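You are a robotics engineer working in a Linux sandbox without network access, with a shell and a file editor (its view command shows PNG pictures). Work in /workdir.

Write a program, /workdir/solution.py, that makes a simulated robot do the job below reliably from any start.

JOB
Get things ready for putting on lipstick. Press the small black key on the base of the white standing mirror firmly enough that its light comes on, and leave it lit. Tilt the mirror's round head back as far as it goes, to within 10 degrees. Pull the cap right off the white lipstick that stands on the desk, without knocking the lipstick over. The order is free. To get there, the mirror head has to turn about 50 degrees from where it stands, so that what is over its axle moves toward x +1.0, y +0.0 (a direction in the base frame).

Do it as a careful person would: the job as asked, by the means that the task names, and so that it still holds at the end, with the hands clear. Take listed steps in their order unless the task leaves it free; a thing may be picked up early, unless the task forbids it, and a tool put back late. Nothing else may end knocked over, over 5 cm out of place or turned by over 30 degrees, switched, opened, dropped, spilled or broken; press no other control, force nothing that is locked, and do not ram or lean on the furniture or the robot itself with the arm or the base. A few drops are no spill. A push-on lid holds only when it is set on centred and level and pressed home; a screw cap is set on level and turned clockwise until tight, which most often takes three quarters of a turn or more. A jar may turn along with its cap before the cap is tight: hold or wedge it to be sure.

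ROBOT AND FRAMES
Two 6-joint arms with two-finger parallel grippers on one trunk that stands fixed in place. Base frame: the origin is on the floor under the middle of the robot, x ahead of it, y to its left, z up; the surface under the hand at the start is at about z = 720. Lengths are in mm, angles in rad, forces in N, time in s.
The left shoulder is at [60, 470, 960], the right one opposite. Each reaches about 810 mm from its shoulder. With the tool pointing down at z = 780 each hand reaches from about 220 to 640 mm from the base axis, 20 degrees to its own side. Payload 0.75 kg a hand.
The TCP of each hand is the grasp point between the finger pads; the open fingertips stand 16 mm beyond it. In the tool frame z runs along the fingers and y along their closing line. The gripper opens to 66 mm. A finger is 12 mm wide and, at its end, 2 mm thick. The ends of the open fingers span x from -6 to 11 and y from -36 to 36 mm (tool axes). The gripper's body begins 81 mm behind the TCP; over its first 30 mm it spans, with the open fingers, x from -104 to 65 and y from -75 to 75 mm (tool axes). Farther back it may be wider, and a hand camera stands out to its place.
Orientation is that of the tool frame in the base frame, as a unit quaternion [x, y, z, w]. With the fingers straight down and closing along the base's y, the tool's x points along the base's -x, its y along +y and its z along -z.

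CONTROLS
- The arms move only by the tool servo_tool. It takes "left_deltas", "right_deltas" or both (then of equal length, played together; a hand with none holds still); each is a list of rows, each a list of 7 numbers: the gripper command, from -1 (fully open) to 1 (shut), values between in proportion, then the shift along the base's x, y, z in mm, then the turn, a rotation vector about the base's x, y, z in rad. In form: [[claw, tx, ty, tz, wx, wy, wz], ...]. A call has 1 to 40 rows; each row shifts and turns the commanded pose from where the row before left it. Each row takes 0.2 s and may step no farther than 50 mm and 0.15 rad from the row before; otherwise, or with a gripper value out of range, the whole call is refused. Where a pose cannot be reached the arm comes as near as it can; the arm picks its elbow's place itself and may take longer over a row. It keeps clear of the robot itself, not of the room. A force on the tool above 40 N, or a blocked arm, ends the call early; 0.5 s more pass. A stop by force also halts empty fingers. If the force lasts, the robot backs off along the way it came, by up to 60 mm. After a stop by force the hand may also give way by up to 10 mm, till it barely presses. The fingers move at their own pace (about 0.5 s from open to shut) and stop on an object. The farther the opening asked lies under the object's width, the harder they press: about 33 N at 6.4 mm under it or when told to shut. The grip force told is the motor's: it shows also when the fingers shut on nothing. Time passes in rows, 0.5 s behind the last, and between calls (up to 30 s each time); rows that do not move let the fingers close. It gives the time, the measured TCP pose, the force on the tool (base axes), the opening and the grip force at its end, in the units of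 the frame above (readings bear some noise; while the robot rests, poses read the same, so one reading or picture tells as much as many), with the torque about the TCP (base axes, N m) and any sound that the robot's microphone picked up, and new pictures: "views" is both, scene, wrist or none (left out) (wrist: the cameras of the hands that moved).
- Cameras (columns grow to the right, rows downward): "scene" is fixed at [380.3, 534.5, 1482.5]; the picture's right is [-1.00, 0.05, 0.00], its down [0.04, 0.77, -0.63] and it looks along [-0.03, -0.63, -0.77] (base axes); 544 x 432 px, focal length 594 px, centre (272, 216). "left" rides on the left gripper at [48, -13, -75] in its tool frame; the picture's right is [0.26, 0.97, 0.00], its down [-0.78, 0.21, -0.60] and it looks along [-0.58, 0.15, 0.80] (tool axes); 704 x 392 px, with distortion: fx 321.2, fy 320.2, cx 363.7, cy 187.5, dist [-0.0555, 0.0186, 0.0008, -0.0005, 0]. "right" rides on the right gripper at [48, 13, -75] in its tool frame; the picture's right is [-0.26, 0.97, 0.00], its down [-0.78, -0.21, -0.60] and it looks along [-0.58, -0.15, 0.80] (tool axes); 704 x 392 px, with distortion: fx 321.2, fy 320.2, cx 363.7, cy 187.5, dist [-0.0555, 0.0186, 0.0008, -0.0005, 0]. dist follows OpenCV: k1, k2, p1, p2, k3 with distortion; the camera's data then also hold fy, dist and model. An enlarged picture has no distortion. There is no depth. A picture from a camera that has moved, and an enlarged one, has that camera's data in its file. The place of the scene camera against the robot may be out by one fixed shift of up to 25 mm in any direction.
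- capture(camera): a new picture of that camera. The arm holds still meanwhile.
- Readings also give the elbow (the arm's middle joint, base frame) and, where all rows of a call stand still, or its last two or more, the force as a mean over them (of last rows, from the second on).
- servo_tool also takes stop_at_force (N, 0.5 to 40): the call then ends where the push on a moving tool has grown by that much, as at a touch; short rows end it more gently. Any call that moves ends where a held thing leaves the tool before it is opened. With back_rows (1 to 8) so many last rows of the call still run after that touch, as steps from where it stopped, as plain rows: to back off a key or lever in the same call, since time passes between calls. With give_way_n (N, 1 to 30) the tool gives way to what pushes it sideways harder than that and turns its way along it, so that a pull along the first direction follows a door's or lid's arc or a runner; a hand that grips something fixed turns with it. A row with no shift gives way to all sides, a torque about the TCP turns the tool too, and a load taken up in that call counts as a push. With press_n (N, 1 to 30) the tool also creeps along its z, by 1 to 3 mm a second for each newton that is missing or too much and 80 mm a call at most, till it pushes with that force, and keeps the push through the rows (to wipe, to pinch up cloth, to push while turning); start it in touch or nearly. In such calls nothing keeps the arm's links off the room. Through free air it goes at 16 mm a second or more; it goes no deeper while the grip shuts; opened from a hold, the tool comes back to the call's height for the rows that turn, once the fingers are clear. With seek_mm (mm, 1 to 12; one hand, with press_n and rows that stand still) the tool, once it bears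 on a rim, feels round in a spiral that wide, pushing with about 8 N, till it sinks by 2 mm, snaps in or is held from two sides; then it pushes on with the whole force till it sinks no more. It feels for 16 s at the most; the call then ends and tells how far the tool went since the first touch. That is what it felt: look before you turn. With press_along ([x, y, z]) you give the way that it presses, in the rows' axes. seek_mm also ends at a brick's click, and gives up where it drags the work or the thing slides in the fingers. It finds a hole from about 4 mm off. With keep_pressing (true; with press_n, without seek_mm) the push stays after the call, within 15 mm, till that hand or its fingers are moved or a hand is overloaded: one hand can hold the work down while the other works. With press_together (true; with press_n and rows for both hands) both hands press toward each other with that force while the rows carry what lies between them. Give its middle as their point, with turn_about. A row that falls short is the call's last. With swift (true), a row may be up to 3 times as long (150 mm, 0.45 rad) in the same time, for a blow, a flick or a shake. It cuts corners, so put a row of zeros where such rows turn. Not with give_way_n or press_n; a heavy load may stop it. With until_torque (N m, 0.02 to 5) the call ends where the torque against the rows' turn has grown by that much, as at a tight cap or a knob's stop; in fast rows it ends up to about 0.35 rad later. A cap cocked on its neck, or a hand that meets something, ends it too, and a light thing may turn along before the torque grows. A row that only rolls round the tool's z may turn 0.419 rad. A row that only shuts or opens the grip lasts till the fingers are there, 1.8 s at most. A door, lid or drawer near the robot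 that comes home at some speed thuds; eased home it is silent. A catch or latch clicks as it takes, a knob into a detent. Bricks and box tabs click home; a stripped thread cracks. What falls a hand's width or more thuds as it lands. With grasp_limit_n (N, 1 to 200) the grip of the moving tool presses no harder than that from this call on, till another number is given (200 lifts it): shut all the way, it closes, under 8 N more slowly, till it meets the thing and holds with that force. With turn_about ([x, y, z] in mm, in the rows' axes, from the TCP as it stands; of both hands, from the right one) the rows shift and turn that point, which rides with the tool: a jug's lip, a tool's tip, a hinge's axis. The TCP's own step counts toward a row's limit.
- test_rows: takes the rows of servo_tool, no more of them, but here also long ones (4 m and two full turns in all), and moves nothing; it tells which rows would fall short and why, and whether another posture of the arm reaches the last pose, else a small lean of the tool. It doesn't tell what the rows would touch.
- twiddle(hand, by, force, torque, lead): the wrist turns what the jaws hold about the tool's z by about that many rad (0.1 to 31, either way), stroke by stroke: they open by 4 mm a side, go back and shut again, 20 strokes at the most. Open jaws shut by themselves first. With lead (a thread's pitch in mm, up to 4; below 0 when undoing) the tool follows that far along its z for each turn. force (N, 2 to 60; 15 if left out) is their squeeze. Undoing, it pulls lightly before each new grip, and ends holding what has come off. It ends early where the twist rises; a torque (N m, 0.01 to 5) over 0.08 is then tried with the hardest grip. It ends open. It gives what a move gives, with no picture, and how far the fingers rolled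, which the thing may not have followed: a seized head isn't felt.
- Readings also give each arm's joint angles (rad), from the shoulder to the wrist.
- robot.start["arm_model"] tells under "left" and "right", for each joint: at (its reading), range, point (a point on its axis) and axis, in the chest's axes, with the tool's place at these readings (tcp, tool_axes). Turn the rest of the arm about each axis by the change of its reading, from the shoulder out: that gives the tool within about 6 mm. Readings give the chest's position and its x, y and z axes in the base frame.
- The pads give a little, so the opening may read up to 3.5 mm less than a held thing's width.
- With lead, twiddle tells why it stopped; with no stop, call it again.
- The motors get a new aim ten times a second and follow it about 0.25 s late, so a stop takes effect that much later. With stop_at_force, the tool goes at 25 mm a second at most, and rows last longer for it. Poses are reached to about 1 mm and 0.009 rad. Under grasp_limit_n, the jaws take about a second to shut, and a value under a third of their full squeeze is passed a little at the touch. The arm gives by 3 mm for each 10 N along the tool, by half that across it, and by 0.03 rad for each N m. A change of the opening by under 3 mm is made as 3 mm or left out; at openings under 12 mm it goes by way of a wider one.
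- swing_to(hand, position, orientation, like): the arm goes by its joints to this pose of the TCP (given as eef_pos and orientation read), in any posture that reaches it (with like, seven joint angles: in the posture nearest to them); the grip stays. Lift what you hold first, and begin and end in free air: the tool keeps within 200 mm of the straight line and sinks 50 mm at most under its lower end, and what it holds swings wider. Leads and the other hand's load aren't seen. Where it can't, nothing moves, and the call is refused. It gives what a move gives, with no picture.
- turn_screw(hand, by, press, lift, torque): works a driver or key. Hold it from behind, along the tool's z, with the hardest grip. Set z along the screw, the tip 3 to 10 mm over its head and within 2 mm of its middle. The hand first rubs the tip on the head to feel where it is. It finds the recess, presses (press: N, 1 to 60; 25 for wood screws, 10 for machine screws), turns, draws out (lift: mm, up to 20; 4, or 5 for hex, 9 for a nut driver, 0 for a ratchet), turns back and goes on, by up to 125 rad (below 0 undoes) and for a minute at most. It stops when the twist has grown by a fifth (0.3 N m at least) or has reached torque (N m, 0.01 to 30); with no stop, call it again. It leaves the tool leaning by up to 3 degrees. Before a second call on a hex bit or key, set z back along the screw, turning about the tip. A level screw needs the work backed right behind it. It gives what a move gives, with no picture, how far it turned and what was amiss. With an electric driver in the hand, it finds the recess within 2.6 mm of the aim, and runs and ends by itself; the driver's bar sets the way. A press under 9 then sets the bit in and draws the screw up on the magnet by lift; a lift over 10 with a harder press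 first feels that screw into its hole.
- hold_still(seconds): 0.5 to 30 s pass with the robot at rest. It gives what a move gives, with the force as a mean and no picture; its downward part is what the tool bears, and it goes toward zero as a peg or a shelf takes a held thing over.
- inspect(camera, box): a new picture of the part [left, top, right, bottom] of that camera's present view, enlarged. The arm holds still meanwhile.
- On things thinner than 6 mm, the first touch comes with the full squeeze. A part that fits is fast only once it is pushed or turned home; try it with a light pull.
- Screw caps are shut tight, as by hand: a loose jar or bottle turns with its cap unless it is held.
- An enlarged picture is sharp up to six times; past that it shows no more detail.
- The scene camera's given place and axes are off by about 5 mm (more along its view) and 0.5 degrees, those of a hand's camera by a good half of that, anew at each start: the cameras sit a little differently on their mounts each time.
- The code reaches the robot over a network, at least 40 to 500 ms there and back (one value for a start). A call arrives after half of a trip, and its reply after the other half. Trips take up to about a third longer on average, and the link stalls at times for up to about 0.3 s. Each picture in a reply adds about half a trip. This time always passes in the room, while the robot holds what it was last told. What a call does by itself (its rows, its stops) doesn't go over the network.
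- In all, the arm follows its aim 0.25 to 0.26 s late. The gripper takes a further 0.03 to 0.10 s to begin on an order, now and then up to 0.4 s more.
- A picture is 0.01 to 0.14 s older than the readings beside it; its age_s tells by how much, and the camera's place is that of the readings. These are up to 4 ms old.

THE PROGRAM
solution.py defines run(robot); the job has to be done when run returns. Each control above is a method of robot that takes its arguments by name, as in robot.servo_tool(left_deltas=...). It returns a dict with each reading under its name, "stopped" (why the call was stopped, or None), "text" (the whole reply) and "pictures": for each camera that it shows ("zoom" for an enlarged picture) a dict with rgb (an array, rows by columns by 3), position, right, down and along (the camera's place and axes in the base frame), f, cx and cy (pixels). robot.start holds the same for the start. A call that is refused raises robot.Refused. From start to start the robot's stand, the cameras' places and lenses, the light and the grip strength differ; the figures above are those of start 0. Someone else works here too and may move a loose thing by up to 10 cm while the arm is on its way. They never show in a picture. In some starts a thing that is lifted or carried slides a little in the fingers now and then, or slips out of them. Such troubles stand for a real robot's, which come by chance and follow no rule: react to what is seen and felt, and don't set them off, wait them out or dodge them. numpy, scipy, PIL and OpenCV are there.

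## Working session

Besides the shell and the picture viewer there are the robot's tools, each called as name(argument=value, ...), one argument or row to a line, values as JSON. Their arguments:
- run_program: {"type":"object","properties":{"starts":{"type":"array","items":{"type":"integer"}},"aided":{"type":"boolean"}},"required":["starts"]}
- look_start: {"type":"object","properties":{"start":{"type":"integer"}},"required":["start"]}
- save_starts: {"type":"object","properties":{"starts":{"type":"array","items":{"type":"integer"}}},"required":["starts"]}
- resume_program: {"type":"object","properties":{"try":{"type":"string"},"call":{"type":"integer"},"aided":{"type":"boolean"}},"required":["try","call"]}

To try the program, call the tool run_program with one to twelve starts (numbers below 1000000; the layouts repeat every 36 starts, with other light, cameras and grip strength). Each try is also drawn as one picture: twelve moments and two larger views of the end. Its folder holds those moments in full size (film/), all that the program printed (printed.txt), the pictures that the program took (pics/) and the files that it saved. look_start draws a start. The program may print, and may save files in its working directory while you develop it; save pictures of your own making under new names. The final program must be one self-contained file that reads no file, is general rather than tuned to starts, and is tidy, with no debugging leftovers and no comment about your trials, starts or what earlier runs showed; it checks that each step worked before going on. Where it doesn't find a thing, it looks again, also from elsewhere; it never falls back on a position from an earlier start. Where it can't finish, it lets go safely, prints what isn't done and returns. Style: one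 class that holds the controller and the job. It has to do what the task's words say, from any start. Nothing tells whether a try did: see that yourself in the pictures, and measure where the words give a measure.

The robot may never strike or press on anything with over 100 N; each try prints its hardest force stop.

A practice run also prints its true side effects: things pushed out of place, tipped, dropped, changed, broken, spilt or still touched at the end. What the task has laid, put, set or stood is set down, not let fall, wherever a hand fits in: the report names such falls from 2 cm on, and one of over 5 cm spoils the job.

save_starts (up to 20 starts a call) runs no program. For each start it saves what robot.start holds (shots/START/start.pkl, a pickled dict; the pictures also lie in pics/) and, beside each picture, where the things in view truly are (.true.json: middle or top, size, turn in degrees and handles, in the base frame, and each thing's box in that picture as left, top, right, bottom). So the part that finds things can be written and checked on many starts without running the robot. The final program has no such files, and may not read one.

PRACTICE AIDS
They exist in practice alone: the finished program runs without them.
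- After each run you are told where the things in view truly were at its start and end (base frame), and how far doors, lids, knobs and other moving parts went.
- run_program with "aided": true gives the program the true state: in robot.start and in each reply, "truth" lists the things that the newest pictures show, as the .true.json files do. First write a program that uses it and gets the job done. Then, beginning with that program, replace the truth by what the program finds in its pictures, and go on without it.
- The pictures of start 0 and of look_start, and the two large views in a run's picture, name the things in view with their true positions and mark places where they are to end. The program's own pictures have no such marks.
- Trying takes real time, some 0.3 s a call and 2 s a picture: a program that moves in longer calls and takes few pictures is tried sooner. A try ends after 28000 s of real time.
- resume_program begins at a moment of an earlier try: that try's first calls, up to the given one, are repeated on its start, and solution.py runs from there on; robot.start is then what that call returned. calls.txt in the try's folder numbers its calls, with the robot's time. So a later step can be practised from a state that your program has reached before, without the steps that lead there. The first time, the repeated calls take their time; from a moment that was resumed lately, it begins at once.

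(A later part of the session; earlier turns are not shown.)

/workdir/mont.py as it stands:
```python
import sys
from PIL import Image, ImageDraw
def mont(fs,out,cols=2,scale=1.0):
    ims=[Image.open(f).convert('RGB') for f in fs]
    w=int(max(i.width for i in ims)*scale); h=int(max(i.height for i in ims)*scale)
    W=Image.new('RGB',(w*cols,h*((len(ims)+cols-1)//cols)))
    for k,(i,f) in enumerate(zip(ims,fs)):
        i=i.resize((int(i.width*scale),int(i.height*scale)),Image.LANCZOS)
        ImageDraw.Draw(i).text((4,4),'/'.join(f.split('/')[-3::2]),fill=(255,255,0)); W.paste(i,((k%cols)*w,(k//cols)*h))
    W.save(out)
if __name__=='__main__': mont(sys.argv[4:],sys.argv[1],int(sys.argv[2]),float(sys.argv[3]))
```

View /workdir/v/a.png

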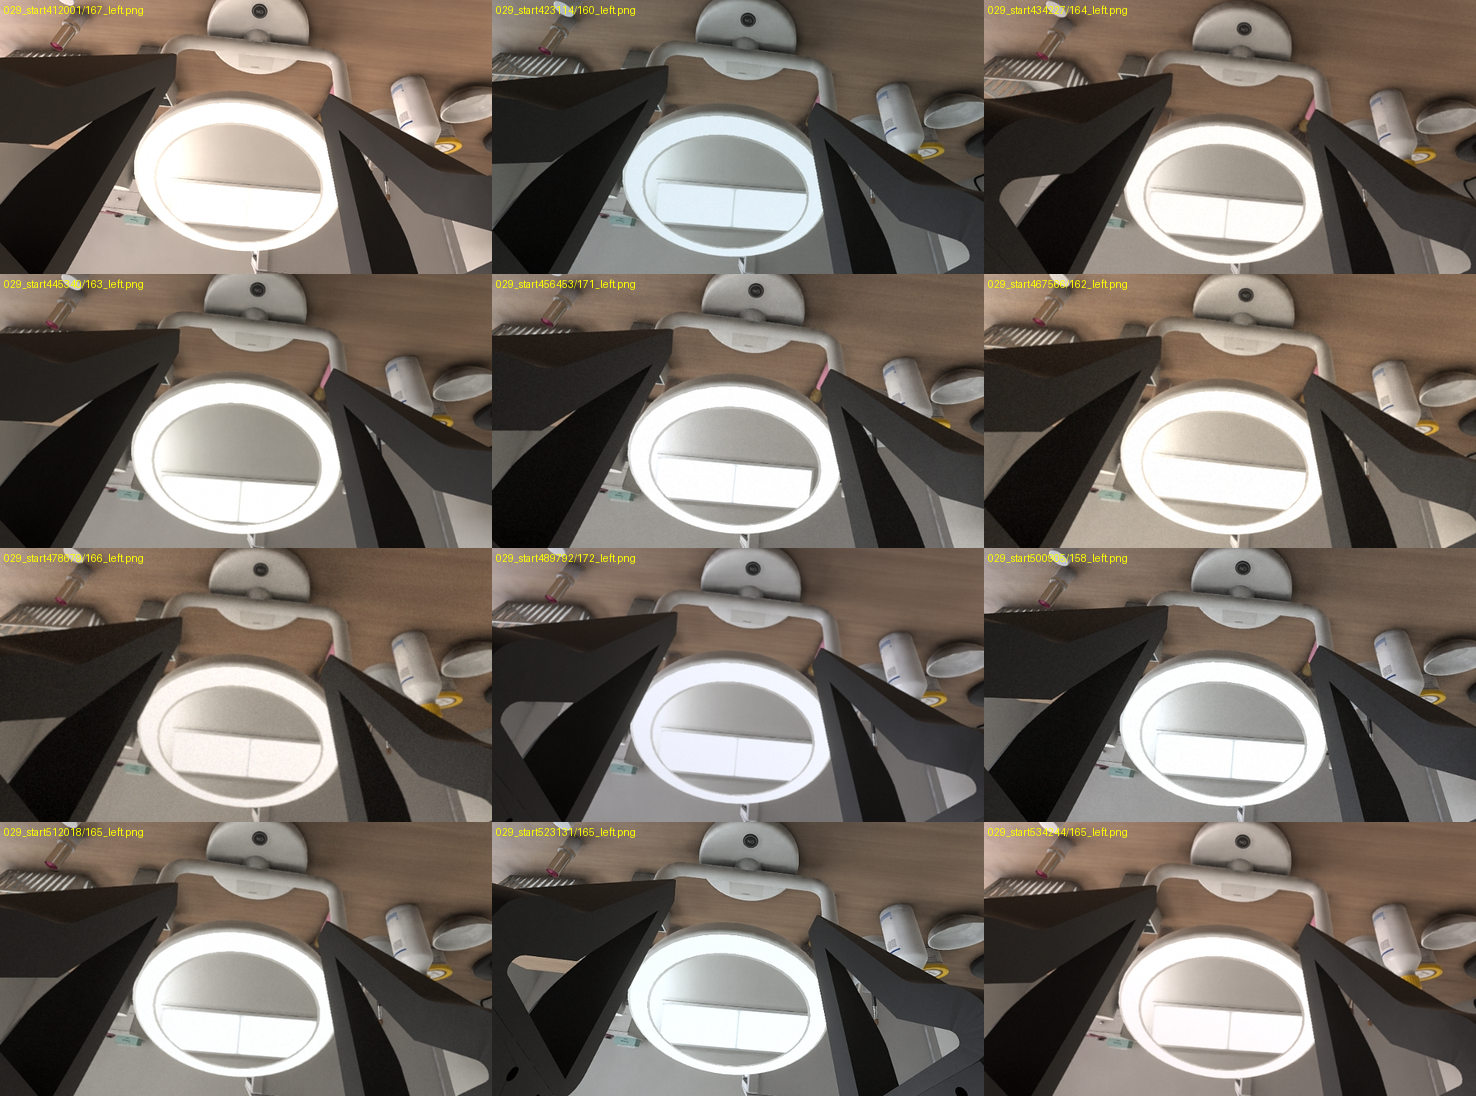

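View /workdir/v/b.png

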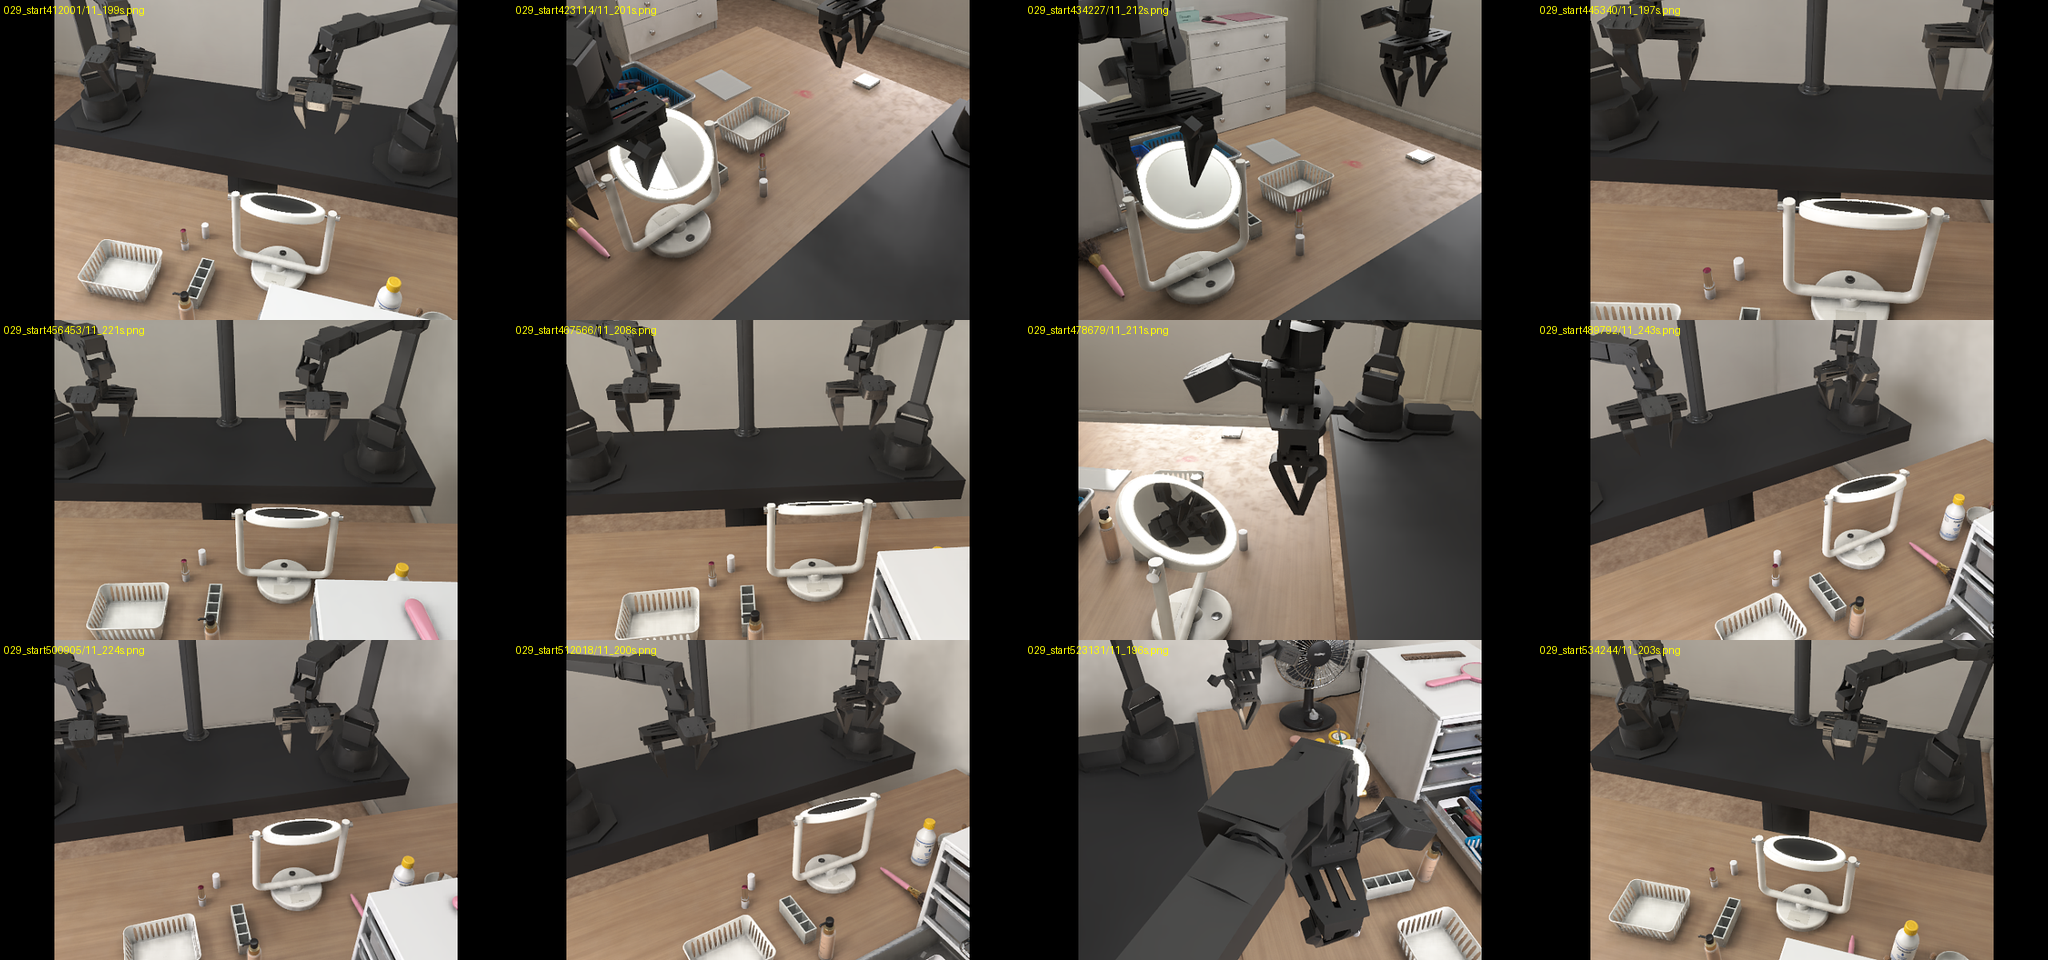

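run_program(
  starts=[611020,622345,633671,644902,655239,666588,677813,688146,699477,710708,721935,732266],
)

```text
start 611020: the program ran to its end; ended at 222 s after 144 calls; force stops 0; side effects: none; picture: runs/030_start611020/film.png
truly, at the start (base frame, mm): mirror light key middle [388.0, 80.0, 738.0], slid to -0.0 (shut 0.0, open 2.0); mirror head middle [431.0, 80.0, 930.0], turned to 10.0 degrees (shut -10.0, open 60.0); white-cased pink lipstick middle [420.0, -160.0, 735.0], turned 0.0 degrees; white-cased pink lipstick cap middle [420.0, -160.0, 771.0], turned 0.0 degrees; lipstick stand middle [525.0, -80.0, 739.0], turned 0.0 degrees; lighted mirror middle [430.0, 80.0, 831.0], turned -90.0 degrees; foundation pump middle [625.0, -72.0, 826.0], slid to -0.0 (shut 0.0, open 5.0); white basket middle [550.0, -260.0, 748.0], turned 3.0 degrees; lid middle [500.0, 330.0, 847.0], turned 80.0 degrees; foundation bottle middle [625.0, -70.0, 767.0], turned 0.0 degrees; micellar water bottle middle [500.0, 330.0, 786.0], turned 80.0 degrees
truly, at the end (base frame, mm): mirror light key middle [388.0, 82.0, 738.0], slid to -0.0 (shut 0.0, open 2.0); mirror head middle [431.0, 82.0, 929.0], turned to 60.0 degrees (shut -10.0, open 60.0); white-cased pink lipstick middle [423.0, -161.0, 735.0], turned -2.0 degrees; lid middle [500.0, 330.0, 847.0], turned 80.0 degrees; white-cased pink lipstick sleeve middle [423.0, -161.0, 767.0], turned to 0.3 degrees (shut 0.0, open 540.0); white-cased pink lipstick bullet middle [423.0, -161.0, 764.0], slid to 0.0 (shut -1.0, open 23.0); white-cased pink lipstick cap middle [381.0, -116.0, 742.0], turned -3.0 degrees; micellar water bottle middle [500.0, 330.0, 786.0], turned 80.0 degrees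; lighted mirror middle [430.0, 82.0, 831.0], turned -91.0 degrees; foundation brush middle [600.0, 311.0, 804.0], turned -9.0 degrees; blending brush middle [582.0, 359.0, 804.0], turned -130.0 degrees; white basket middle [550.0, -260.0, 748.0], turned 3.0 degrees; lipstick stand middle [525.0, -80.0, 739.0], turned 0.0 degrees; foundation pump middle [625.0, -72.0, 826.0], slid to -0.0 (shut 0.0, open 5.0); dip dish middle [510.0, 440.0, 735.0], turned 0.0 degrees; eyeshadow brush middle [633.0, 350.0, 804.0], turned 110.0 degrees
truly, parts that move: mirror light key slides from 0 (shut) to 2 (open) mm: -0 at the start, -0 to 1 on the way, -0 at the end; mirror head turns from -10 (shut) to 60 (open) degrees: 10 at the start, 10 to 60 on the way, 60 at the end; foundation pump slides from 0 (shut) to 5 (open) mm: -0 at the start, -0 to -0 on the way, -0 at the end; white-cased pink lipstick sleeve turns from 0 (shut) to 540 (open) degrees: 0.3 at the start, 0.3 to 0.3 on the way, 0.3 at the end; white-cased pink lipstick bullet slides from -1 (shut) to 23 (open) mm: 0 at the start, 0 to 0 on the way, 0 at the end; green eyeshadow palette lid turns from 0 (shut) to 125 (open) degrees: -0 at the start, -0 to -0 on the way, -0 at the end

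start 622345: the program ran to its end; ended at 226 s after 135 calls; force stops 0; side effects: none; picture: runs/030_start622345/film.png
truly, at the start (base frame, mm): mirror light key middle [388.0, 180.0, 738.0], slid to -0.0 (shut 0.0, open 2.0); mirror head middle [431.0, 180.0, 930.0], turned to 10.0 degrees (shut -10.0, open 60.0); white-cased pink lipstick middle [420.0, -60.0, 735.0], turned 0.0 degrees; lid middle [500.0, 430.0, 847.0], turned 80.0 degrees; white-cased pink lipstick cap middle [420.0, -60.0, 771.0], turned 0.0 degrees; micellar water bottle middle [500.0, 430.0, 786.0], turned 80.0 degrees; foundation brush middle [600.0, 411.0, 804.0], turned -9.0 degrees; blending brush middle [582.0, 459.0, 804.0], turned -130.0 degrees; foundation pump middle [625.0, 28.0, 826.0], slid to -0.0 (shut 0.0, open 5.0); lipstick stand middle [525.0, 20.0, 739.0], turned 0.0 degrees; white basket middle [550.0, -160.0, 748.0], turned 3.0 degrees; lighted mirror middle [430.0, 180.0, 831.0], turned -90.0 degrees; eyeshadow brush middle [633.0, 450.0, 804.0], turned 110.0 degrees; foundation bottle middle [625.0, 30.0, 767.0], turned 0.0 degrees; tumbler middle [605.0, 440.0, 766.0], turned 0.0 degrees; powder brush middle [560.0, 320.0, 736.0], turned 4.0 degrees
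truly, at the end (base frame, mm): mirror light key middle [387.0, 183.0, 738.0], slid to -0.0 (shut 0.0, open 2.0); mirror head middle [430.0, 182.0, 929.0], turned to 60.0 degrees (shut -10.0, open 60.0); white-cased pink lipstick middle [421.0, -57.0, 735.0], turned 1.0 degrees; lighted mirror middle [429.0, 182.0, 831.0], turned -92.0 degrees; white-cased pink lipstick sleeve middle [421.0, -57.0, 767.0], turned to -0.0 degrees (shut 0.0, open 540.0); white-cased pink lipstick bullet middle [421.0, -57.0, 764.0], slid to -0.0 (shut -1.0, open 23.0); white-cased pink lipstick cap middle [369.0, -20.0, 742.0], turned 8.0 degrees; micellar water bottle middle [500.0, 430.0, 786.0], turned 80.0 degrees; white basket middle [550.0, -160.0, 748.0], turned 3.0 degrees; foundation brush middle [600.0, 411.0, 804.0], turned -9.0 degrees
truly, parts that move: mirror light key slides from 0 (shut) to 2 (open) mm: -0 at the start, -0 to 1 on the way, -0 at the end; mirror head turns from -10 (shut) to 60 (open) degrees: 10 at the start, 10 to 60 on the way, 60 at the end; foundation pump slides from 0 (shut) to 5 (open) mm: -0 at the start, -0 to -0 on the way, -0 at the end; white-cased pink lipstick sleeve turns from 0 (shut) to 540 (open) degrees: -0 at the start, -0 to -0 on the way, -0 at the end; white-cased pink lipstick bullet slides from -1 (shut) to 23 (open) mm: -0 at the start, -0 to -0 on the way, -0 at the end; eye drawer slides from 0 (shut) to 320 (open) mm: 0 at the start, 0 to 0 on the way, 0 at the end

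start 633671: the program ran to its end; ended at 226 s after 142 calls; force stops 0; side effects: none; picture: runs/030_start633671/film.png
truly, at the start (base frame, mm): mirror light key middle [388.0, 130.0, 738.0], slid to -0.0 (shut 0.0, open 2.0); mirror head middle [431.0, 130.0, 930.0], turned to 10.0 degrees (shut -10.0, open 60.0); white-cased pink lipstick middle [420.0, -110.0, 735.0], turned 0.0 degrees; white-cased pink lipstick cap middle [420.0, -110.0, 771.0], turned 0.0 degrees; lid middle [500.0, 380.0, 847.0], turned 80.0 degrees; lipstick stand middle [525.0, -30.0, 739.0], turned 0.0 degrees; foundation pump middle [625.0, -22.0, 826.0], slid to -0.0 (shut 0.0, open 5.0); lighted mirror middle [430.0, 130.0, 831.0], turned -90.0 degrees; white basket middle [550.0, -210.0, 748.0], turned 3.0 degrees; micellar water bottle middle [500.0, 380.0, 786.0], turned 80.0 degrees; foundation brush middle [600.0, 361.0, 804.0], turned -9.0 degrees; foundation bottle middle [625.0, -20.0, 767.0], turned 0.0 degrees; blending brush middle [582.0, 409.0, 804.0], turned -130.0 degrees; eyeshadow brush middle [633.0, 400.0, 804.0], turned 110.0 degrees; powder brush middle [560.0, 270.0, 736.0], turned 4.0 degrees
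truly, at the end (base frame, mm): mirror light key middle [386.0, 135.0, 738.0], slid to -0.0 (shut 0.0, open 2.0); mirror head middle [429.0, 133.0, 929.0], turned to 60.0 degrees (shut -10.0, open 60.0); white-cased pink lipstick middle [422.0, -111.0, 735.0], turned 0.0 degrees; lid middle [500.0, 380.0, 847.0], turned 80.0 degrees; lighted mirror middle [428.0, 133.0, 831.0], turned -92.0 degrees; white-cased pink lipstick sleeve middle [422.0, -111.0, 767.0], turned to -0.0 degrees (shut 0.0, open 540.0); white-cased pink lipstick bullet middle [422.0, -111.0, 764.0], slid to -0.0 (shut -1.0, open 23.0); white-cased pink lipstick cap middle [370.0, -68.0, 742.0], turned 1.0 degrees; micellar water bottle middle [500.0, 380.0, 786.0], turned 80.0 degrees; white basket middle [550.0, -210.0, 748.0], turned 3.0 degrees; blending brush middle [582.0, 409.0, 804.0], turned -130.0 degrees
truly, parts that move: mirror light key slides from 0 (shut) to 2 (open) mm: -0 at the start, -0 to 1 on the way, -0 at the end; mirror head turns from -10 (shut) to 60 (open) degrees: 10 at the start, 10 to 60 on the way, 60 at the end; foundation pump slides from 0 (shut) to 5 (open) mm: -0 at the start, -0 to -0 on the way, -0 at the end; white-cased pink lipstick sleeve turns from 0 (shut) to 540 (open) degrees: -0 at the start, -0 to -0 on the way, -0 at the end; white-cased pink lipstick bullet slides from -1 (shut) to 23 (open) mm: -0 at the start, -0 to -0 on the way, -0 at the end; face drawer slides from 0 (shut) to 320 (open) mm: 0 at the start, 0 to 0 on the way, 0 at the end

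start 644902: the program ran to its end; ended at 238 s after 137 calls; force stops 0; side effects: none; picture: runs/030_start644902/film.png
truly, at the start (base frame, mm): mirror light key middle [388.0, 130.0, 738.0], slid to -0.0 (shut 0.0, open 2.0); mirror head middle [431.0, 130.0, 930.0], turned to 10.0 degrees (shut -10.0, open 60.0); white-cased pink lipstick middle [420.0, -110.0, 735.0], turned 0.0 degrees; lighted mirror middle [430.0, 130.0, 831.0], turned -90.0 degrees; micellar water bottle middle [500.0, 380.0, 786.0], turned 80.0 degrees; foundation brush middle [600.0, 361.0, 804.0], turned -9.0 degrees; blending brush middle [582.0, 409.0, 804.0], turned -130.0 degrees; white-cased pink lipstick cap middle [420.0, -110.0, 771.0], turned 0.0 degrees; powder brush middle [560.0, 270.0, 736.0], turned 4.0 degrees; eyeshadow brush middle [633.0, 400.0, 804.0], turned 110.0 degrees; tumbler middle [605.0, 390.0, 766.0], turned 0.0 degrees; foundation pump middle [625.0, -22.0, 826.0], slid to -0.0 (shut 0.0, open 5.0); lipstick stand middle [525.0, -30.0, 739.0], turned 0.0 degrees; dip dish middle [510.0, 490.0, 735.0], turned 0.0 degrees; foundation bottle middle [625.0, -20.0, 767.0], turned 0.0 degrees
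truly, at the end (base frame, mm): mirror light key middle [388.0, 132.0, 738.0], slid to -0.0 (shut 0.0, open 2.0); mirror head middle [431.0, 131.0, 929.0], turned to 60.0 degrees (shut -10.0, open 60.0); white-cased pink lipstick middle [420.0, -108.0, 735.0], turned 2.0 degrees; lid middle [500.0, 380.0, 847.0], turned 80.0 degrees; white-cased pink lipstick sleeve middle [420.0, -108.0, 767.0], turned to 0.1 degrees (shut 0.0, open 540.0); lighted mirror middle [430.0, 131.0, 831.0], turned -91.0 degrees; white-cased pink lipstick bullet middle [420.0, -108.0, 764.0], slid to 0.0 (shut -1.0, open 23.0); white-cased pink lipstick cap middle [374.0, -66.0, 742.0], turned 1.0 degrees; micellar water bottle middle [500.0, 380.0, 786.0], turned 80.0 degrees; foundation brush middle [600.0, 361.0, 804.0], turned -9.0 degrees; white basket middle [550.0, -210.0, 748.0], turned 3.0 degrees
truly, parts that move: mirror light key slides from 0 (shut) to 2 (open) mm: -0 at the start, -0 to 1 on the way, -0 at the end; mirror head turns from -10 (shut) to 60 (open) degrees: 10 at the start, 10 to 60 on the way, 60 at the end; foundation pump slides from 0 (shut) to 5 (open) mm: -0 at the start, -0 to -0 on the way, -0 at the end; white-cased pink lipstick sleeve turns from 0 (shut) to 540 (open) degrees: 0.1 at the start, 0.1 to 0.1 on the way, 0.1 at the end; white-cased pink lipstick bullet slides from -1 (shut) to 23 (open) mm: 0 at the start, 0 to 0 on the way, 0 at the end; face drawer slides from 0 (shut) to 320 (open) mm: 0 at the start, 0 to 0 on the way, 0 at the end

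start 655239: the program ran to its end; ended at 206 s after 135 calls; force stops 0; side effects: none; picture: runs/030_start655239/film.png
truly, at the start (base frame, mm): mirror light key middle [388.0, 130.0, 738.0], slid to -0.0 (shut 0.0, open 2.0); mirror head middle [431.0, 130.0, 930.0], turned to 10.0 degrees (shut -10.0, open 60.0); white-cased pink lipstick middle [420.0, -110.0, 735.0], turned 0.0 degrees; lid middle [500.0, 380.0, 847.0], turned 80.0 degrees; white-cased pink lipstick cap middle [420.0, -110.0, 771.0], turned 0.0 degrees; micellar water bottle middle [500.0, 380.0, 786.0], turned 80.0 degrees; foundation brush middle [600.0, 361.0, 804.0], turned -9.0 degrees; blending brush middle [582.0, 409.0, 804.0], turned -130.0 degrees; eyeshadow brush middle [633.0, 400.0, 804.0], turned 110.0 degrees; lighted mirror middle [430.0, 130.0, 831.0], turned -90.0 degrees; tumbler middle [605.0, 390.0, 766.0], turned 0.0 degrees; foundation pump middle [625.0, -22.0, 826.0], slid to -0.0 (shut 0.0, open 5.0); lipstick stand middle [525.0, -30.0, 739.0], turned 0.0 degrees; powder brush middle [560.0, 270.0, 736.0], turned 4.0 degrees; dip dish middle [510.0, 490.0, 735.0], turned 0.0 degrees; lid middle [615.0, 510.0, 768.0], turned 70.0 degrees
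truly, at the end (base frame, mm): mirror light key middle [387.0, 134.0, 738.0], slid to -0.0 (shut 0.0, open 2.0); mirror head middle [429.0, 133.0, 929.0], turned to 60.0 degrees (shut -10.0, open 60.0); white-cased pink lipstick middle [422.0, -111.0, 735.0], turned -2.0 degrees; lighted mirror middle [429.0, 133.0, 831.0], turned -92.0 degrees; white-cased pink lipstick sleeve middle [422.0, -111.0, 767.0], turned to -0.0 degrees (shut 0.0, open 540.0); white-cased pink lipstick bullet middle [422.0, -111.0, 764.0], slid to -0.0 (shut -1.0, open 23.0); white-cased pink lipstick cap middle [371.0, -70.0, 742.0], turned -1.0 degrees; micellar water bottle middle [500.0, 380.0, 786.0], turned 80.0 degrees; foundation brush middle [600.0, 361.0, 804.0], turned -9.0 degrees; white basket middle [550.0, -210.0, 748.0], turned 3.0 degrees
truly, parts that move: mirror light key slides from 0 (shut) to 2 (open) mm: -0 at the start, -0 to 1 on the way, -0 at the end; mirror head turns from -10 (shut) to 60 (open) degrees: 10 at the start, 10 to 60 on the way, 60 at the end; foundation pump slides from 0 (shut) to 5 (open) mm: -0 at the start, -0 to -0 on the way, -0 at the end; white-cased pink lipstick sleeve turns from 0 (shut) to 540 (open) degrees: -0 at the start, -0 to -0 on the way, -0 at the end; white-cased pink lipstick bullet slides from -1 (shut) to 23 (open) mm: -0 at the start, -0 to -0 on the way, -0 at the end; face drawer slides from 0 (shut) to 320 (open) mm: 0 at the start, 0 to 0 on the way, 0 at the end

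start 666588: the program ran to its end; ended at 225 s after 146 calls; force stops 0; side effects: none; picture: runs/030_start666588/film.png
truly, at the start (base frame, mm): mirror light key middle [438.0, 180.0, 738.0], slid to -0.0 (shut 0.0, open 2.0); mirror head middle [481.0, 180.0, 930.0], turned to 10.0 degrees (shut -10.0, open 60.0); white-cased pink lipstick middle [470.0, -60.0, 735.0], turned 0.0 degrees; white-cased pink lipstick cap middle [470.0, -60.0, 771.0], turned 0.0 degrees; lighted mirror middle [480.0, 180.0, 831.0], turned -90.0 degrees; lipstick stand middle [575.0, 20.0, 739.0], turned 0.0 degrees; micellar water bottle middle [550.0, 430.0, 786.0], turned 80.0 degrees; foundation pump middle [675.0, 28.0, 826.0], slid to -0.0 (shut 0.0, open 5.0); white basket middle [600.0, -160.0, 748.0], turned 3.0 degrees; foundation brush middle [650.0, 411.0, 804.0], turned -9.0 degrees; foundation bottle middle [675.0, 30.0, 767.0], turned 0.0 degrees; powder brush middle [610.0, 320.0, 736.0], turned 4.0 degrees
truly, at the end (base frame, mm): mirror light key middle [436.0, 184.0, 738.0], slid to -0.0 (shut 0.0, open 2.0); mirror head middle [478.0, 183.0, 929.0], turned to 60.0 degrees (shut -10.0, open 60.0); white-cased pink lipstick middle [471.0, -57.0, 735.0], turned 2.0 degrees; lighted mirror middle [478.0, 183.0, 831.0], turned -92.0 degrees; white-cased pink lipstick sleeve middle [471.0, -57.0, 767.0], turned to -0.0 degrees (shut 0.0, open 540.0); white-cased pink lipstick bullet middle [471.0, -58.0, 764.0], slid to -0.0 (shut -1.0, open 23.0); white-cased pink lipstick cap middle [416.0, -26.0, 742.0], turned 6.0 degrees; micellar water bottle middle [550.0, 430.0, 786.0], turned 80.0 degrees
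truly, parts that move: mirror light key slides from 0 (shut) to 2 (open) mm: -0 at the start, -0 to 0.9 on the way, -0 at the end; mirror head turns from -10 (shut) to 60 (open) degrees: 10 at the start, 10 to 60 on the way, 60 at the end; foundation pump slides from 0 (shut) to 5 (open) mm: -0 at the start, -0 to -0 on the way, -0 at the end; white-cased pink lipstick sleeve turns from 0 (shut) to 540 (open) degrees: -0 at the start, -0 to -0 on the way, -0 at the end; white-cased pink lipstick bullet slides from -1 (shut) to 23 (open) mm: -0 at the start, -0 to -0 on the way, -0 at the end; face drawer slides from 0 (shut) to 320 (open) mm: 0 at the start, 0 to 0 on the way, 0 at the end

start 677813: the program ran to its end; ended at 214 s after 142 calls; force stops 0; side effects: none; picture: runs/030_start677813/film.png
truly, at the start (base frame, mm): mirror light key middle [388.0, 180.0, 738.0], slid to -0.0 (shut 0.0, open 2.0); mirror head middle [431.0, 180.0, 930.0], turned to 10.0 degrees (shut -10.0, open 60.0); white-cased pink lipstick middle [420.0, -60.0, 735.0], turned 0.0 degrees; white-cased pink lipstick cap middle [420.0, -60.0, 771.0], turned 0.0 degrees; lid middle [500.0, 430.0, 847.0], turned 80.0 degrees; lighted mirror middle [430.0, 180.0, 831.0], turned -90.0 degrees; micellar water bottle middle [500.0, 430.0, 786.0], turned 80.0 degrees; foundation brush middle [600.0, 411.0, 804.0], turned -9.0 degrees; blending brush middle [582.0, 459.0, 804.0], turned -130.0 degrees; lipstick stand middle [525.0, 20.0, 739.0], turned 0.0 degrees; foundation pump middle [625.0, 28.0, 826.0], slid to -0.0 (shut 0.0, open 5.0); eyeshadow brush middle [633.0, 450.0, 804.0], turned 110.0 degrees; powder brush middle [560.0, 320.0, 736.0],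 turned 4.0 degrees; white basket middle [550.0, -160.0, 748.0], turned 3.0 degrees; tumbler middle [605.0, 440.0, 766.0], turned 0.0 degrees; foundation bottle middle [625.0, 30.0, 767.0], turned 0.0 degrees
truly, at the end (base frame, mm): mirror light key middle [388.0, 183.0, 738.0], slid to -0.0 (shut 0.0, open 2.0); mirror head middle [431.0, 182.0, 929.0], turned to 60.0 degrees (shut -10.0, open 60.0); white-cased pink lipstick middle [421.0, -58.0, 735.0], turned 0.0 degrees; lighted mirror middle [430.0, 182.0, 831.0], turned -91.0 degrees; lid middle [500.0, 430.0, 847.0], turned 80.0 degrees; white-cased pink lipstick sleeve middle [421.0, -58.0, 767.0], turned to 1.1 degrees (shut 0.0, open 540.0); white-cased pink lipstick bullet middle [421.0, -59.0, 764.0], slid to 0.0 (shut -1.0, open 23.0); white-cased pink lipstick cap middle [374.0, -18.0, 742.0], turned 1.0 degrees; micellar water bottle middle [500.0, 430.0, 786.0], turned 80.0 degrees; white basket middle [550.0, -160.0, 748.0], turned 3.0 degrees; foundation brush middle [600.0, 411.0, 804.0], turned -9.0 degrees
truly, parts that move: mirror light key slides from 0 (shut) to 2 (open) mm: -0 at the start, -0 to 1 on the way, -0 at the end; mirror head turns from -10 (shut) to 60 (open) degrees: 10 at the start, 10 to 60 on the way, 60 at the end; foundation pump slides from 0 (shut) to 5 (open) mm: -0 at the start, -0 to -0 on the way, -0 at the end; white-cased pink lipstick sleeve turns from 0 (shut) to 540 (open) degrees: 1.1 at the start, 1.1 to 1.1 on the way, 1.1 at the end; white-cased pink lipstick bullet slides from -1 (shut) to 23 (open) mm: 0 at the start, 0 to 0 on the way, 0 at the end; face drawer slides from 0 (shut) to 320 (open) mm: 0 at the start, 0 to 0 on the way, 0 at the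 end; eye drawer slides from 0 (shut) to 320 (open) mm: 0 at the start, 0 to 0 on the way, 0 at the end

start 688146: the program ran to its end; ended at 189 s after 134 calls; force stops 0; side effects: none; picture: runs/030_start688146/film.png
truly, at the start (base frame, mm): mirror light key middle [388.0, 80.0, 738.0], slid to -0.0 (shut 0.0, open 2.0); mirror head middle [431.0, 80.0, 930.0], turned to 10.0 degrees (shut -10.0, open 60.0); white-cased pink lipstick middle [420.0, -160.0, 735.0], turned 0.0 degrees; lid middle [500.0, 330.0, 847.0], turned 80.0 degrees; white-cased pink lipstick cap middle [420.0, -160.0, 771.0], turned 0.0 degrees; lighted mirror middle [430.0, 80.0, 831.0], turned -90.0 degrees; micellar water bottle middle [500.0, 330.0, 786.0], turned 80.0 degrees; foundation brush middle [600.0, 311.0, 804.0], turned -9.0 degrees; blending brush middle [582.0, 359.0, 804.0], turned -130.0 degrees; lipstick stand middle [525.0, -80.0, 739.0], turned 0.0 degrees; foundation pump middle [625.0, -72.0, 826.0], slid to -0.0 (shut 0.0, open 5.0)
truly, at the end (base frame, mm): mirror light key middle [387.0, 82.0, 738.0], slid to -0.0 (shut 0.0, open 2.0); mirror head middle [430.0, 81.0, 929.0], turned to 60.0 degrees (shut -10.0, open 60.0); white-cased pink lipstick middle [422.0, -159.0, 735.0], turned 1.0 degrees; lid middle [500.0, 330.0, 847.0], turned 80.0 degrees; white-cased pink lipstick sleeve middle [422.0, -159.0, 767.0], turned to -0.0 degrees (shut 0.0, open 540.0); white-cased pink lipstick bullet middle [422.0, -160.0, 764.0], slid to -0.0 (shut -1.0, open 23.0); white-cased pink lipstick cap middle [374.0, -116.0, 742.0], turned 2.0 degrees; lighted mirror middle [429.0, 81.0, 831.0], turned -91.0 degrees; micellar water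 bottle middle [500.0, 330.0, 786.0], turned 80.0 degrees; foundation brush middle [600.0, 311.0, 804.0], turned -9.0 degrees; blending brush middle [582.0, 359.0, 804.0], turned -130.0 degrees; white basket middle [550.0, -260.0, 748.0], turned 3.0 degrees; lipstick stand middle [525.0, -80.0, 739.0], turned 0.0 degrees; foundation pump middle [625.0, -72.0, 826.0], slid to -0.0 (shut 0.0, open 5.0); dip dish middle [510.0, 440.0, 735.0], turned 0.0 degrees; eyeshadow brush middle [633.0, 350.0, 804.0], turned 110.0 degrees
truly, parts that move: mirror light key slides from 0 (shut) to 2 (open) mm: -0 at the start, -0 to 1 on the way, -0 at the end; mirror head turns from -10 (shut) to 60 (open) degrees: 10 at the start, 10 to 60 on the way, 60 at the end; foundation pump slides from 0 (shut) to 5 (open) mm: -0 at the start, -0 to -0 on the way, -0 at the end; white-cased pink lipstick sleeve turns from 0 (shut) to 540 (open) degrees: -0 at the start, -0 to -0 on the way, -0 at the end; white-cased pink lipstick bullet slides from -1 (shut) to 23 (open) mm: -0 at the start, -0 to -0 on the way, -0 at the end; blush compact lid turns from 0 (shut) to 125 (open) degrees: -0 at the start, -0 to -0 on the way, -0 at the end; green eyeshadow palette lid turns from 0 (shut) to 125 (open) degrees: -0 at the start, -0 to -0 on the way, -0 at the end

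start 699477: the program ran to its end; ended at 202 s after 136 calls; force stops 0; side effects: none; picture: runs/030_start699477/film.png
truly, at the start (base frame, mm): mirror light key middle [388.0, 130.0, 738.0], slid to -0.0 (shut 0.0, open 2.0); mirror head middle [431.0, 130.0, 930.0], turned to 10.0 degrees (shut -10.0, open 60.0); white-cased pink lipstick middle [420.0, -110.0, 735.0], turned 0.0 degrees; white-cased pink lipstick cap middle [420.0, -110.0, 771.0], turned 0.0 degrees; lighted mirror middle [430.0, 130.0, 831.0], turned -90.0 degrees; lid middle [500.0, 380.0, 847.0], turned 80.0 degrees; lipstick stand middle [525.0, -30.0, 739.0], turned 0.0 degrees; foundation pump middle [625.0, -22.0, 826.0], slid to -0.0 (shut 0.0, open 5.0); micellar water bottle middle [500.0, 380.0, 786.0], turned 80.0 degrees
truly, at the end (base frame, mm): mirror light key middle [387.0, 134.0, 738.0], slid to -0.0 (shut 0.0, open 2.0); mirror head middle [430.0, 133.0, 929.0], turned to 60.0 degrees (shut -10.0, open 60.0); white-cased pink lipstick middle [422.0, -108.0, 735.0], turned -1.0 degrees; lid middle [500.0, 380.0, 847.0], turned 80.0 degrees; lighted mirror middle [429.0, 133.0, 831.0], turned -92.0 degrees; white-cased pink lipstick sleeve middle [422.0, -108.0, 767.0], turned to 0.9 degrees (shut 0.0, open 540.0); white-cased pink lipstick bullet middle [422.0, -109.0, 764.0], slid to 0.0 (shut -1.0, open 23.0); white-cased pink lipstick cap middle [371.0, -68.0, 742.0], turned 8.0 degrees; micellar water bottle middle [500.0, 380.0, 786.0], turned 80.0 degrees; foundation brush middle [600.0, 361.0, 804.0], turned -9.0 degrees; white basket middle [550.0, -210.0, 748.0], turned 3.0 degrees; blending brush middle [582.0, 409.0, 804.0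], turned -130.0 degrees
truly, parts that move: mirror light key slides from 0 (shut) to 2 (open) mm: -0 at the start, -0 to 1.1 on the way, -0 at the end; mirror head turns from -10 (shut) to 60 (open) degrees: 10 at the start, 10 to 60 on the way, 60 at the end; foundation pump slides from 0 (shut) to 5 (open) mm: -0 at the start, -0 to -0 on the way, -0 at the end; white-cased pink lipstick sleeve turns from 0 (shut) to 540 (open) degrees: 0.9 at the start, 0.9 to 0.9 on the way, 0.9 at the end; white-cased pink lipstick bullet slides from -1 (shut) to 23 (open) mm: 0 at the start, 0 to 0 on the way, 0 at the end

start 710708: the program ran to its end; ended at 220 s after 135 calls; force stops 0; side effects: none; picture: runs/030_start710708/film.png
truly, at the start (base frame, mm): mirror light key middle [388.0, 130.0, 738.0], slid to -0.0 (shut 0.0, open 2.0); mirror head middle [431.0, 130.0, 930.0], turned to 10.0 degrees (shut -10.0, open 60.0); white-cased pink lipstick middle [420.0, -110.0, 735.0], turned 0.0 degrees; lighted mirror middle [430.0, 130.0, 831.0], turned -90.0 degrees; micellar water bottle middle [500.0, 380.0, 786.0], turned 80.0 degrees; foundation brush middle [600.0, 361.0, 804.0], turned -9.0 degrees; blending brush middle [582.0, 409.0, 804.0], turned -130.0 degrees; white-cased pink lipstick cap middle [420.0, -110.0, 771.0], turned 0.0 degrees; powder brush middle [560.0, 270.0, 736.0], turned 4.0 degrees; eyeshadow brush middle [633.0, 400.0, 804.0], turned 110.0 degrees; tumbler middle [605.0, 390.0, 766.0], turned 0.0 degrees; foundation pump middle [625.0, -22.0, 826.0], slid to -0.0 (shut 0.0, open 5.0); lipstick stand middle [525.0, -30.0, 739.0], turned 0.0 degrees; dip dish middle [510.0, 490.0, 735.0], turned 0.0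 degrees; foundation bottle middle [625.0, -20.0, 767.0], turned 0.0 degrees; lid middle [615.0, 510.0, 768.0], turned 70.0 degrees
truly, at the end (base frame, mm): mirror light key middle [387.0, 136.0, 738.0], slid to -0.0 (shut 0.0, open 2.0); mirror head middle [429.0, 134.0, 929.0], turned to 57.3 degrees (shut -10.0, open 60.0); white-cased pink lipstick middle [422.0, -110.0, 735.0], turned 1.0 degrees; lid middle [500.0, 380.0, 847.0], turned 80.0 degrees; lighted mirror middle [429.0, 134.0, 831.0], turned -94.0 degrees; white-cased pink lipstick sleeve middle [422.0, -110.0, 767.0], turned to 0.5 degrees (shut 0.0, open 540.0); white-cased pink lipstick bullet middle [422.0, -110.0, 764.0], slid to 0.0 (shut -1.0, open 23.0); white-cased pink lipstick cap middle [371.0, -69.0, 742.0], turned 1.0 degrees; micellar water bottle middle [500.0, 380.0, 786.0], turned 80.0 degrees; foundation brush middle [600.0, 361.0, 804.0], turned -9.0 degrees; white basket middle [550.0, -210.0, 748.0], turned 3.0 degrees
truly, parts that move: mirror light key slides from 0 (shut) to 2 (open) mm: -0 at the start, -0 to 1 on the way, -0 at the end; mirror head turns from -10 (shut) to 60 (open) degrees: 10 at the start, 10 to 57.3 on the way, 57.3 at the end; foundation pump slides from 0 (shut) to 5 (open) mm: -0 at the start, -0 to -0 on the way, -0 at the end; white-cased pink lipstick sleeve turns from 0 (shut) to 540 (open) degrees: 0.5 at the start, 0.5 to 0.5 on the way, 0.5 at the end; white-cased pink lipstick bullet slides from -1 (shut) to 23 (open) mm: 0 at the start, 0 to 0 on the way, 0 at the end

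start 721935: the program ran to its end; ended at 234 s after 141 calls; force stops 0; side effects: none; picture: runs/030_start721935/film.png
truly, at the start (base frame, mm): mirror light key middle [388.0, 130.0, 738.0], slid to -0.0 (shut 0.0, open 2.0); mirror head middle [431.0, 130.0, 930.0], turned to 10.0 degrees (shut -10.0, open 60.0); white-cased pink lipstick middle [420.0, -110.0, 735.0], turned 0.0 degrees; lighted mirror middle [430.0, 130.0, 831.0], turned -90.0 degrees; white-cased pink lipstick cap middle [420.0, -110.0, 771.0], turned 0.0 degrees; lid middle [500.0, 380.0, 847.0], turned 80.0 degrees; micellar water bottle middle [500.0, 380.0, 786.0], turned 80.0 degrees; foundation brush middle [600.0, 361.0, 804.0], turned -9.0 degrees; lipstick stand middle [525.0, -30.0, 739.0], turned 0.0 degrees; blending brush middle [582.0, 409.0, 804.0], turned -130.0 degrees; foundation pump middle [625.0, -22.0, 826.0], slid to -0.0 (shut 0.0, open 5.0); powder brush middle [560.0, 270.0, 736.0], turned 4.0 degrees
truly, at the end (base frame, mm): mirror light key middle [388.0, 129.0, 738.0], slid to -0.0 (shut 0.0, open 2.0); mirror head middle [431.0, 128.0, 929.0], turned to 60.0 degrees (shut -10.0, open 60.0); white-cased pink lipstick middle [421.0, -109.0, 735.0], turned 0.0 degrees; lid middle [500.0, 380.0, 847.0], turned 80.0 degrees; lighted mirror middle [430.0, 128.0, 831.0], turned -91.0 degrees; white-cased pink lipstick sleeve middle [421.0, -109.0, 767.0], turned to 3.9 degrees (shut 0.0, open 540.0); white-cased pink lipstick bullet middle [421.0, -109.0, 764.0], slid to 0.2 (shut -1.0, open 23.0); white-cased pink lipstick cap middle [369.0, -69.0, 742.0], turned 2.0 degrees; micellar water bottle middle [500.0, 380.0, 786.0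], turned 80.0 degrees; foundation brush middle [600.0, 361.0, 804.0], turned -9.0 degrees; white basket middle [550.0, -210.0, 748.0], turned 3.0 degrees
truly, parts that move: mirror light key slides from 0 (shut) to 2 (open) mm: -0 at the start, -0 to 1 on the way, -0 at the end; mirror head turns from -10 (shut) to 60 (open) degrees: 10 at the start, 10 to 60 on the way, 60 at the end; foundation pump slides from 0 (shut) to 5 (open) mm: -0 at the start, -0 to -0 on the way, -0 at the end; white-cased pink lipstick sleeve turns from 0 (shut) to 540 (open) degrees: 3.9 at the start, 3.9 to 3.9 on the way, 3.9 at the end; white-cased pink lipstick bullet slides from -1 (shut) to 23 (open) mm: 0.2 at the start, 0.2 to 0.2 on the way, 0.2 at the end; face drawer slides from 0 (shut) to 320 (open) mm: 0 at the start, 0 to 0 on the way, 0 at the end

start 732266: the program ran to its end; ended at 195 s after 143 calls; force stops 0; side effects: none; picture: runs/030_start732266/film.png
truly, at the start (base frame, mm): mirror light key middle [388.0, 80.0, 738.0], slid to -0.0 (shut 0.0, open 2.0); mirror head middle [431.0, 80.0, 930.0], turned to 10.0 degrees (shut -10.0, open 60.0); white-cased pink lipstick middle [420.0, -160.0, 735.0], turned 0.0 degrees; white-cased pink lipstick cap middle [420.0, -160.0, 771.0], turned 0.0 degrees; lid middle [500.0, 330.0, 847.0], turned 80.0 degrees; lighted mirror middle [430.0, 80.0, 831.0], turned -90.0 degrees; lipstick stand middle [525.0, -80.0, 739.0], turned 0.0 degrees; foundation pump middle [625.0, -72.0, 826.0], slid to -0.0 (shut 0.0, open 5.0); micellar water bottle middle [500.0, 330.0, 786.0], turned 80.0 degrees; white basket middle [550.0, -260.0, 748.0], turned 3.0 degrees; foundation bottle middle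 [625.0, -70.0, 767.0], turned 0.0 degrees; foundation brush middle [600.0, 311.0, 804.0], turned -9.0 degrees; blending brush middle [582.0, 359.0, 804.0], turned -130.0 degrees; powder brush middle [560.0, 220.0, 736.0], turned 4.0 degrees; eyeshadow brush middle [633.0, 350.0, 804.0], turned 110.0 degrees
truly, at the end (base frame, mm): mirror light key middle [386.0, 84.0, 738.0], slid to -0.0 (shut 0.0, open 2.0); mirror head middle [429.0, 83.0, 929.0], turned to 60.0 degrees (shut -10.0, open 60.0); white-cased pink lipstick middle [420.0, -159.0, 735.0], turned 1.0 degrees; lid middle [500.0, 330.0, 847.0], turned 80.0 degrees; white-cased pink lipstick sleeve middle [420.0, -159.0, 767.0], turned to -0.0 degrees (shut 0.0, open 540.0); white-cased pink lipstick bullet middle [420.0, -160.0, 764.0], slid to -0.0 (shut -1.0, open 23.0); white-cased pink lipstick cap middle [373.0, -116.0, 742.0], turned 1.0 degrees; lighted mirror middle [428.0, 83.0, 831.0], turned -91.0 degrees; micellar water bottle middle [500.0, 330.0, 786.0], turned 80.0 degrees; white basket middle [550.0, -260.0, 748.0], turned 3.0 degrees; lipstick stand middle [525.0, -80.0, 739.0], turned 0.0 degrees; foundation pump middle [625.0, -72.0, 826.0], slid to -0.0 (shut 0.0, open 5.0); dip dish middle [510.0, 440.0, 735.0], turned 0.0 degrees; eyeshadow brush middle [633.0, 350.0, 804.0], turned 110.0 degrees; powder brush middle [560.0, 220.0, 736.0], turned 4.0 degrees
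truly, parts that move: mirror light key slides from 0 (shut) to 2 (open) mm: -0 at the start, -0 to 1 on the way, -0 at the end; mirror head turns from -10 (shut) to 60 (open) degrees: 10 at the start, 10 to 60 on the way, 60 at the end; foundation pump slides from 0 (shut) to 5 (open) mm: -0 at the start, -0 to -0 on the way, -0 at the end; white-cased pink lipstick sleeve turns from 0 (shut) to 540 (open) degrees: -0 at the start, -0 to -0 on the way, -0 at the end; white-cased pink lipstick bullet slides from -1 (shut) to 23 (open) mm: -0 at the start, -0 to -0 on the way, -0 at the end; face drawer slides from 0 (shut) to 320 (open) mm: 0 at the start, 0 to 0 on the way, 0 at the end
```

```bash
cd /workdir && wc -c runs/030_*/printed.txt && cat runs/030_*/printed.txt | head; fs=""; for d in runs/030_*; do fs="$fs $(ls $d/pics/*_left.png | tail -1)"; done; python mont.py v/a.png 3 0.7 $fs; fs=""; for d in runs/030_*; do fs="$fs $(ls $d/film/*.png | tail -1)"; done; python mont.py v/b.png 4 0.8 $fs; cmp solution.py dev/final_a.py && echo same; grep -nE "open\(|pickle|truth|aided|np\.load|imread|imwrite" solution.py
```

```text
0 runs/030_start611020/printed.txt
0 runs/030_start622345/printed.txt
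0 runs/030_start633671/printed.txt
0 runs/030_start644902/printed.txt
0 runs/030_start655239/printed.txt
0 runs/030_start666588/printed.txt
0 runs/030_start677813/printed.txt
0 runs/030_start688146/printed.txt
0 runs/030_start699477/printed.txt
0 runs/030_start710708/printed.txt
0 runs/030_start721935/printed.txt
0 runs/030_start732266/printed.txt
0 total
same
```

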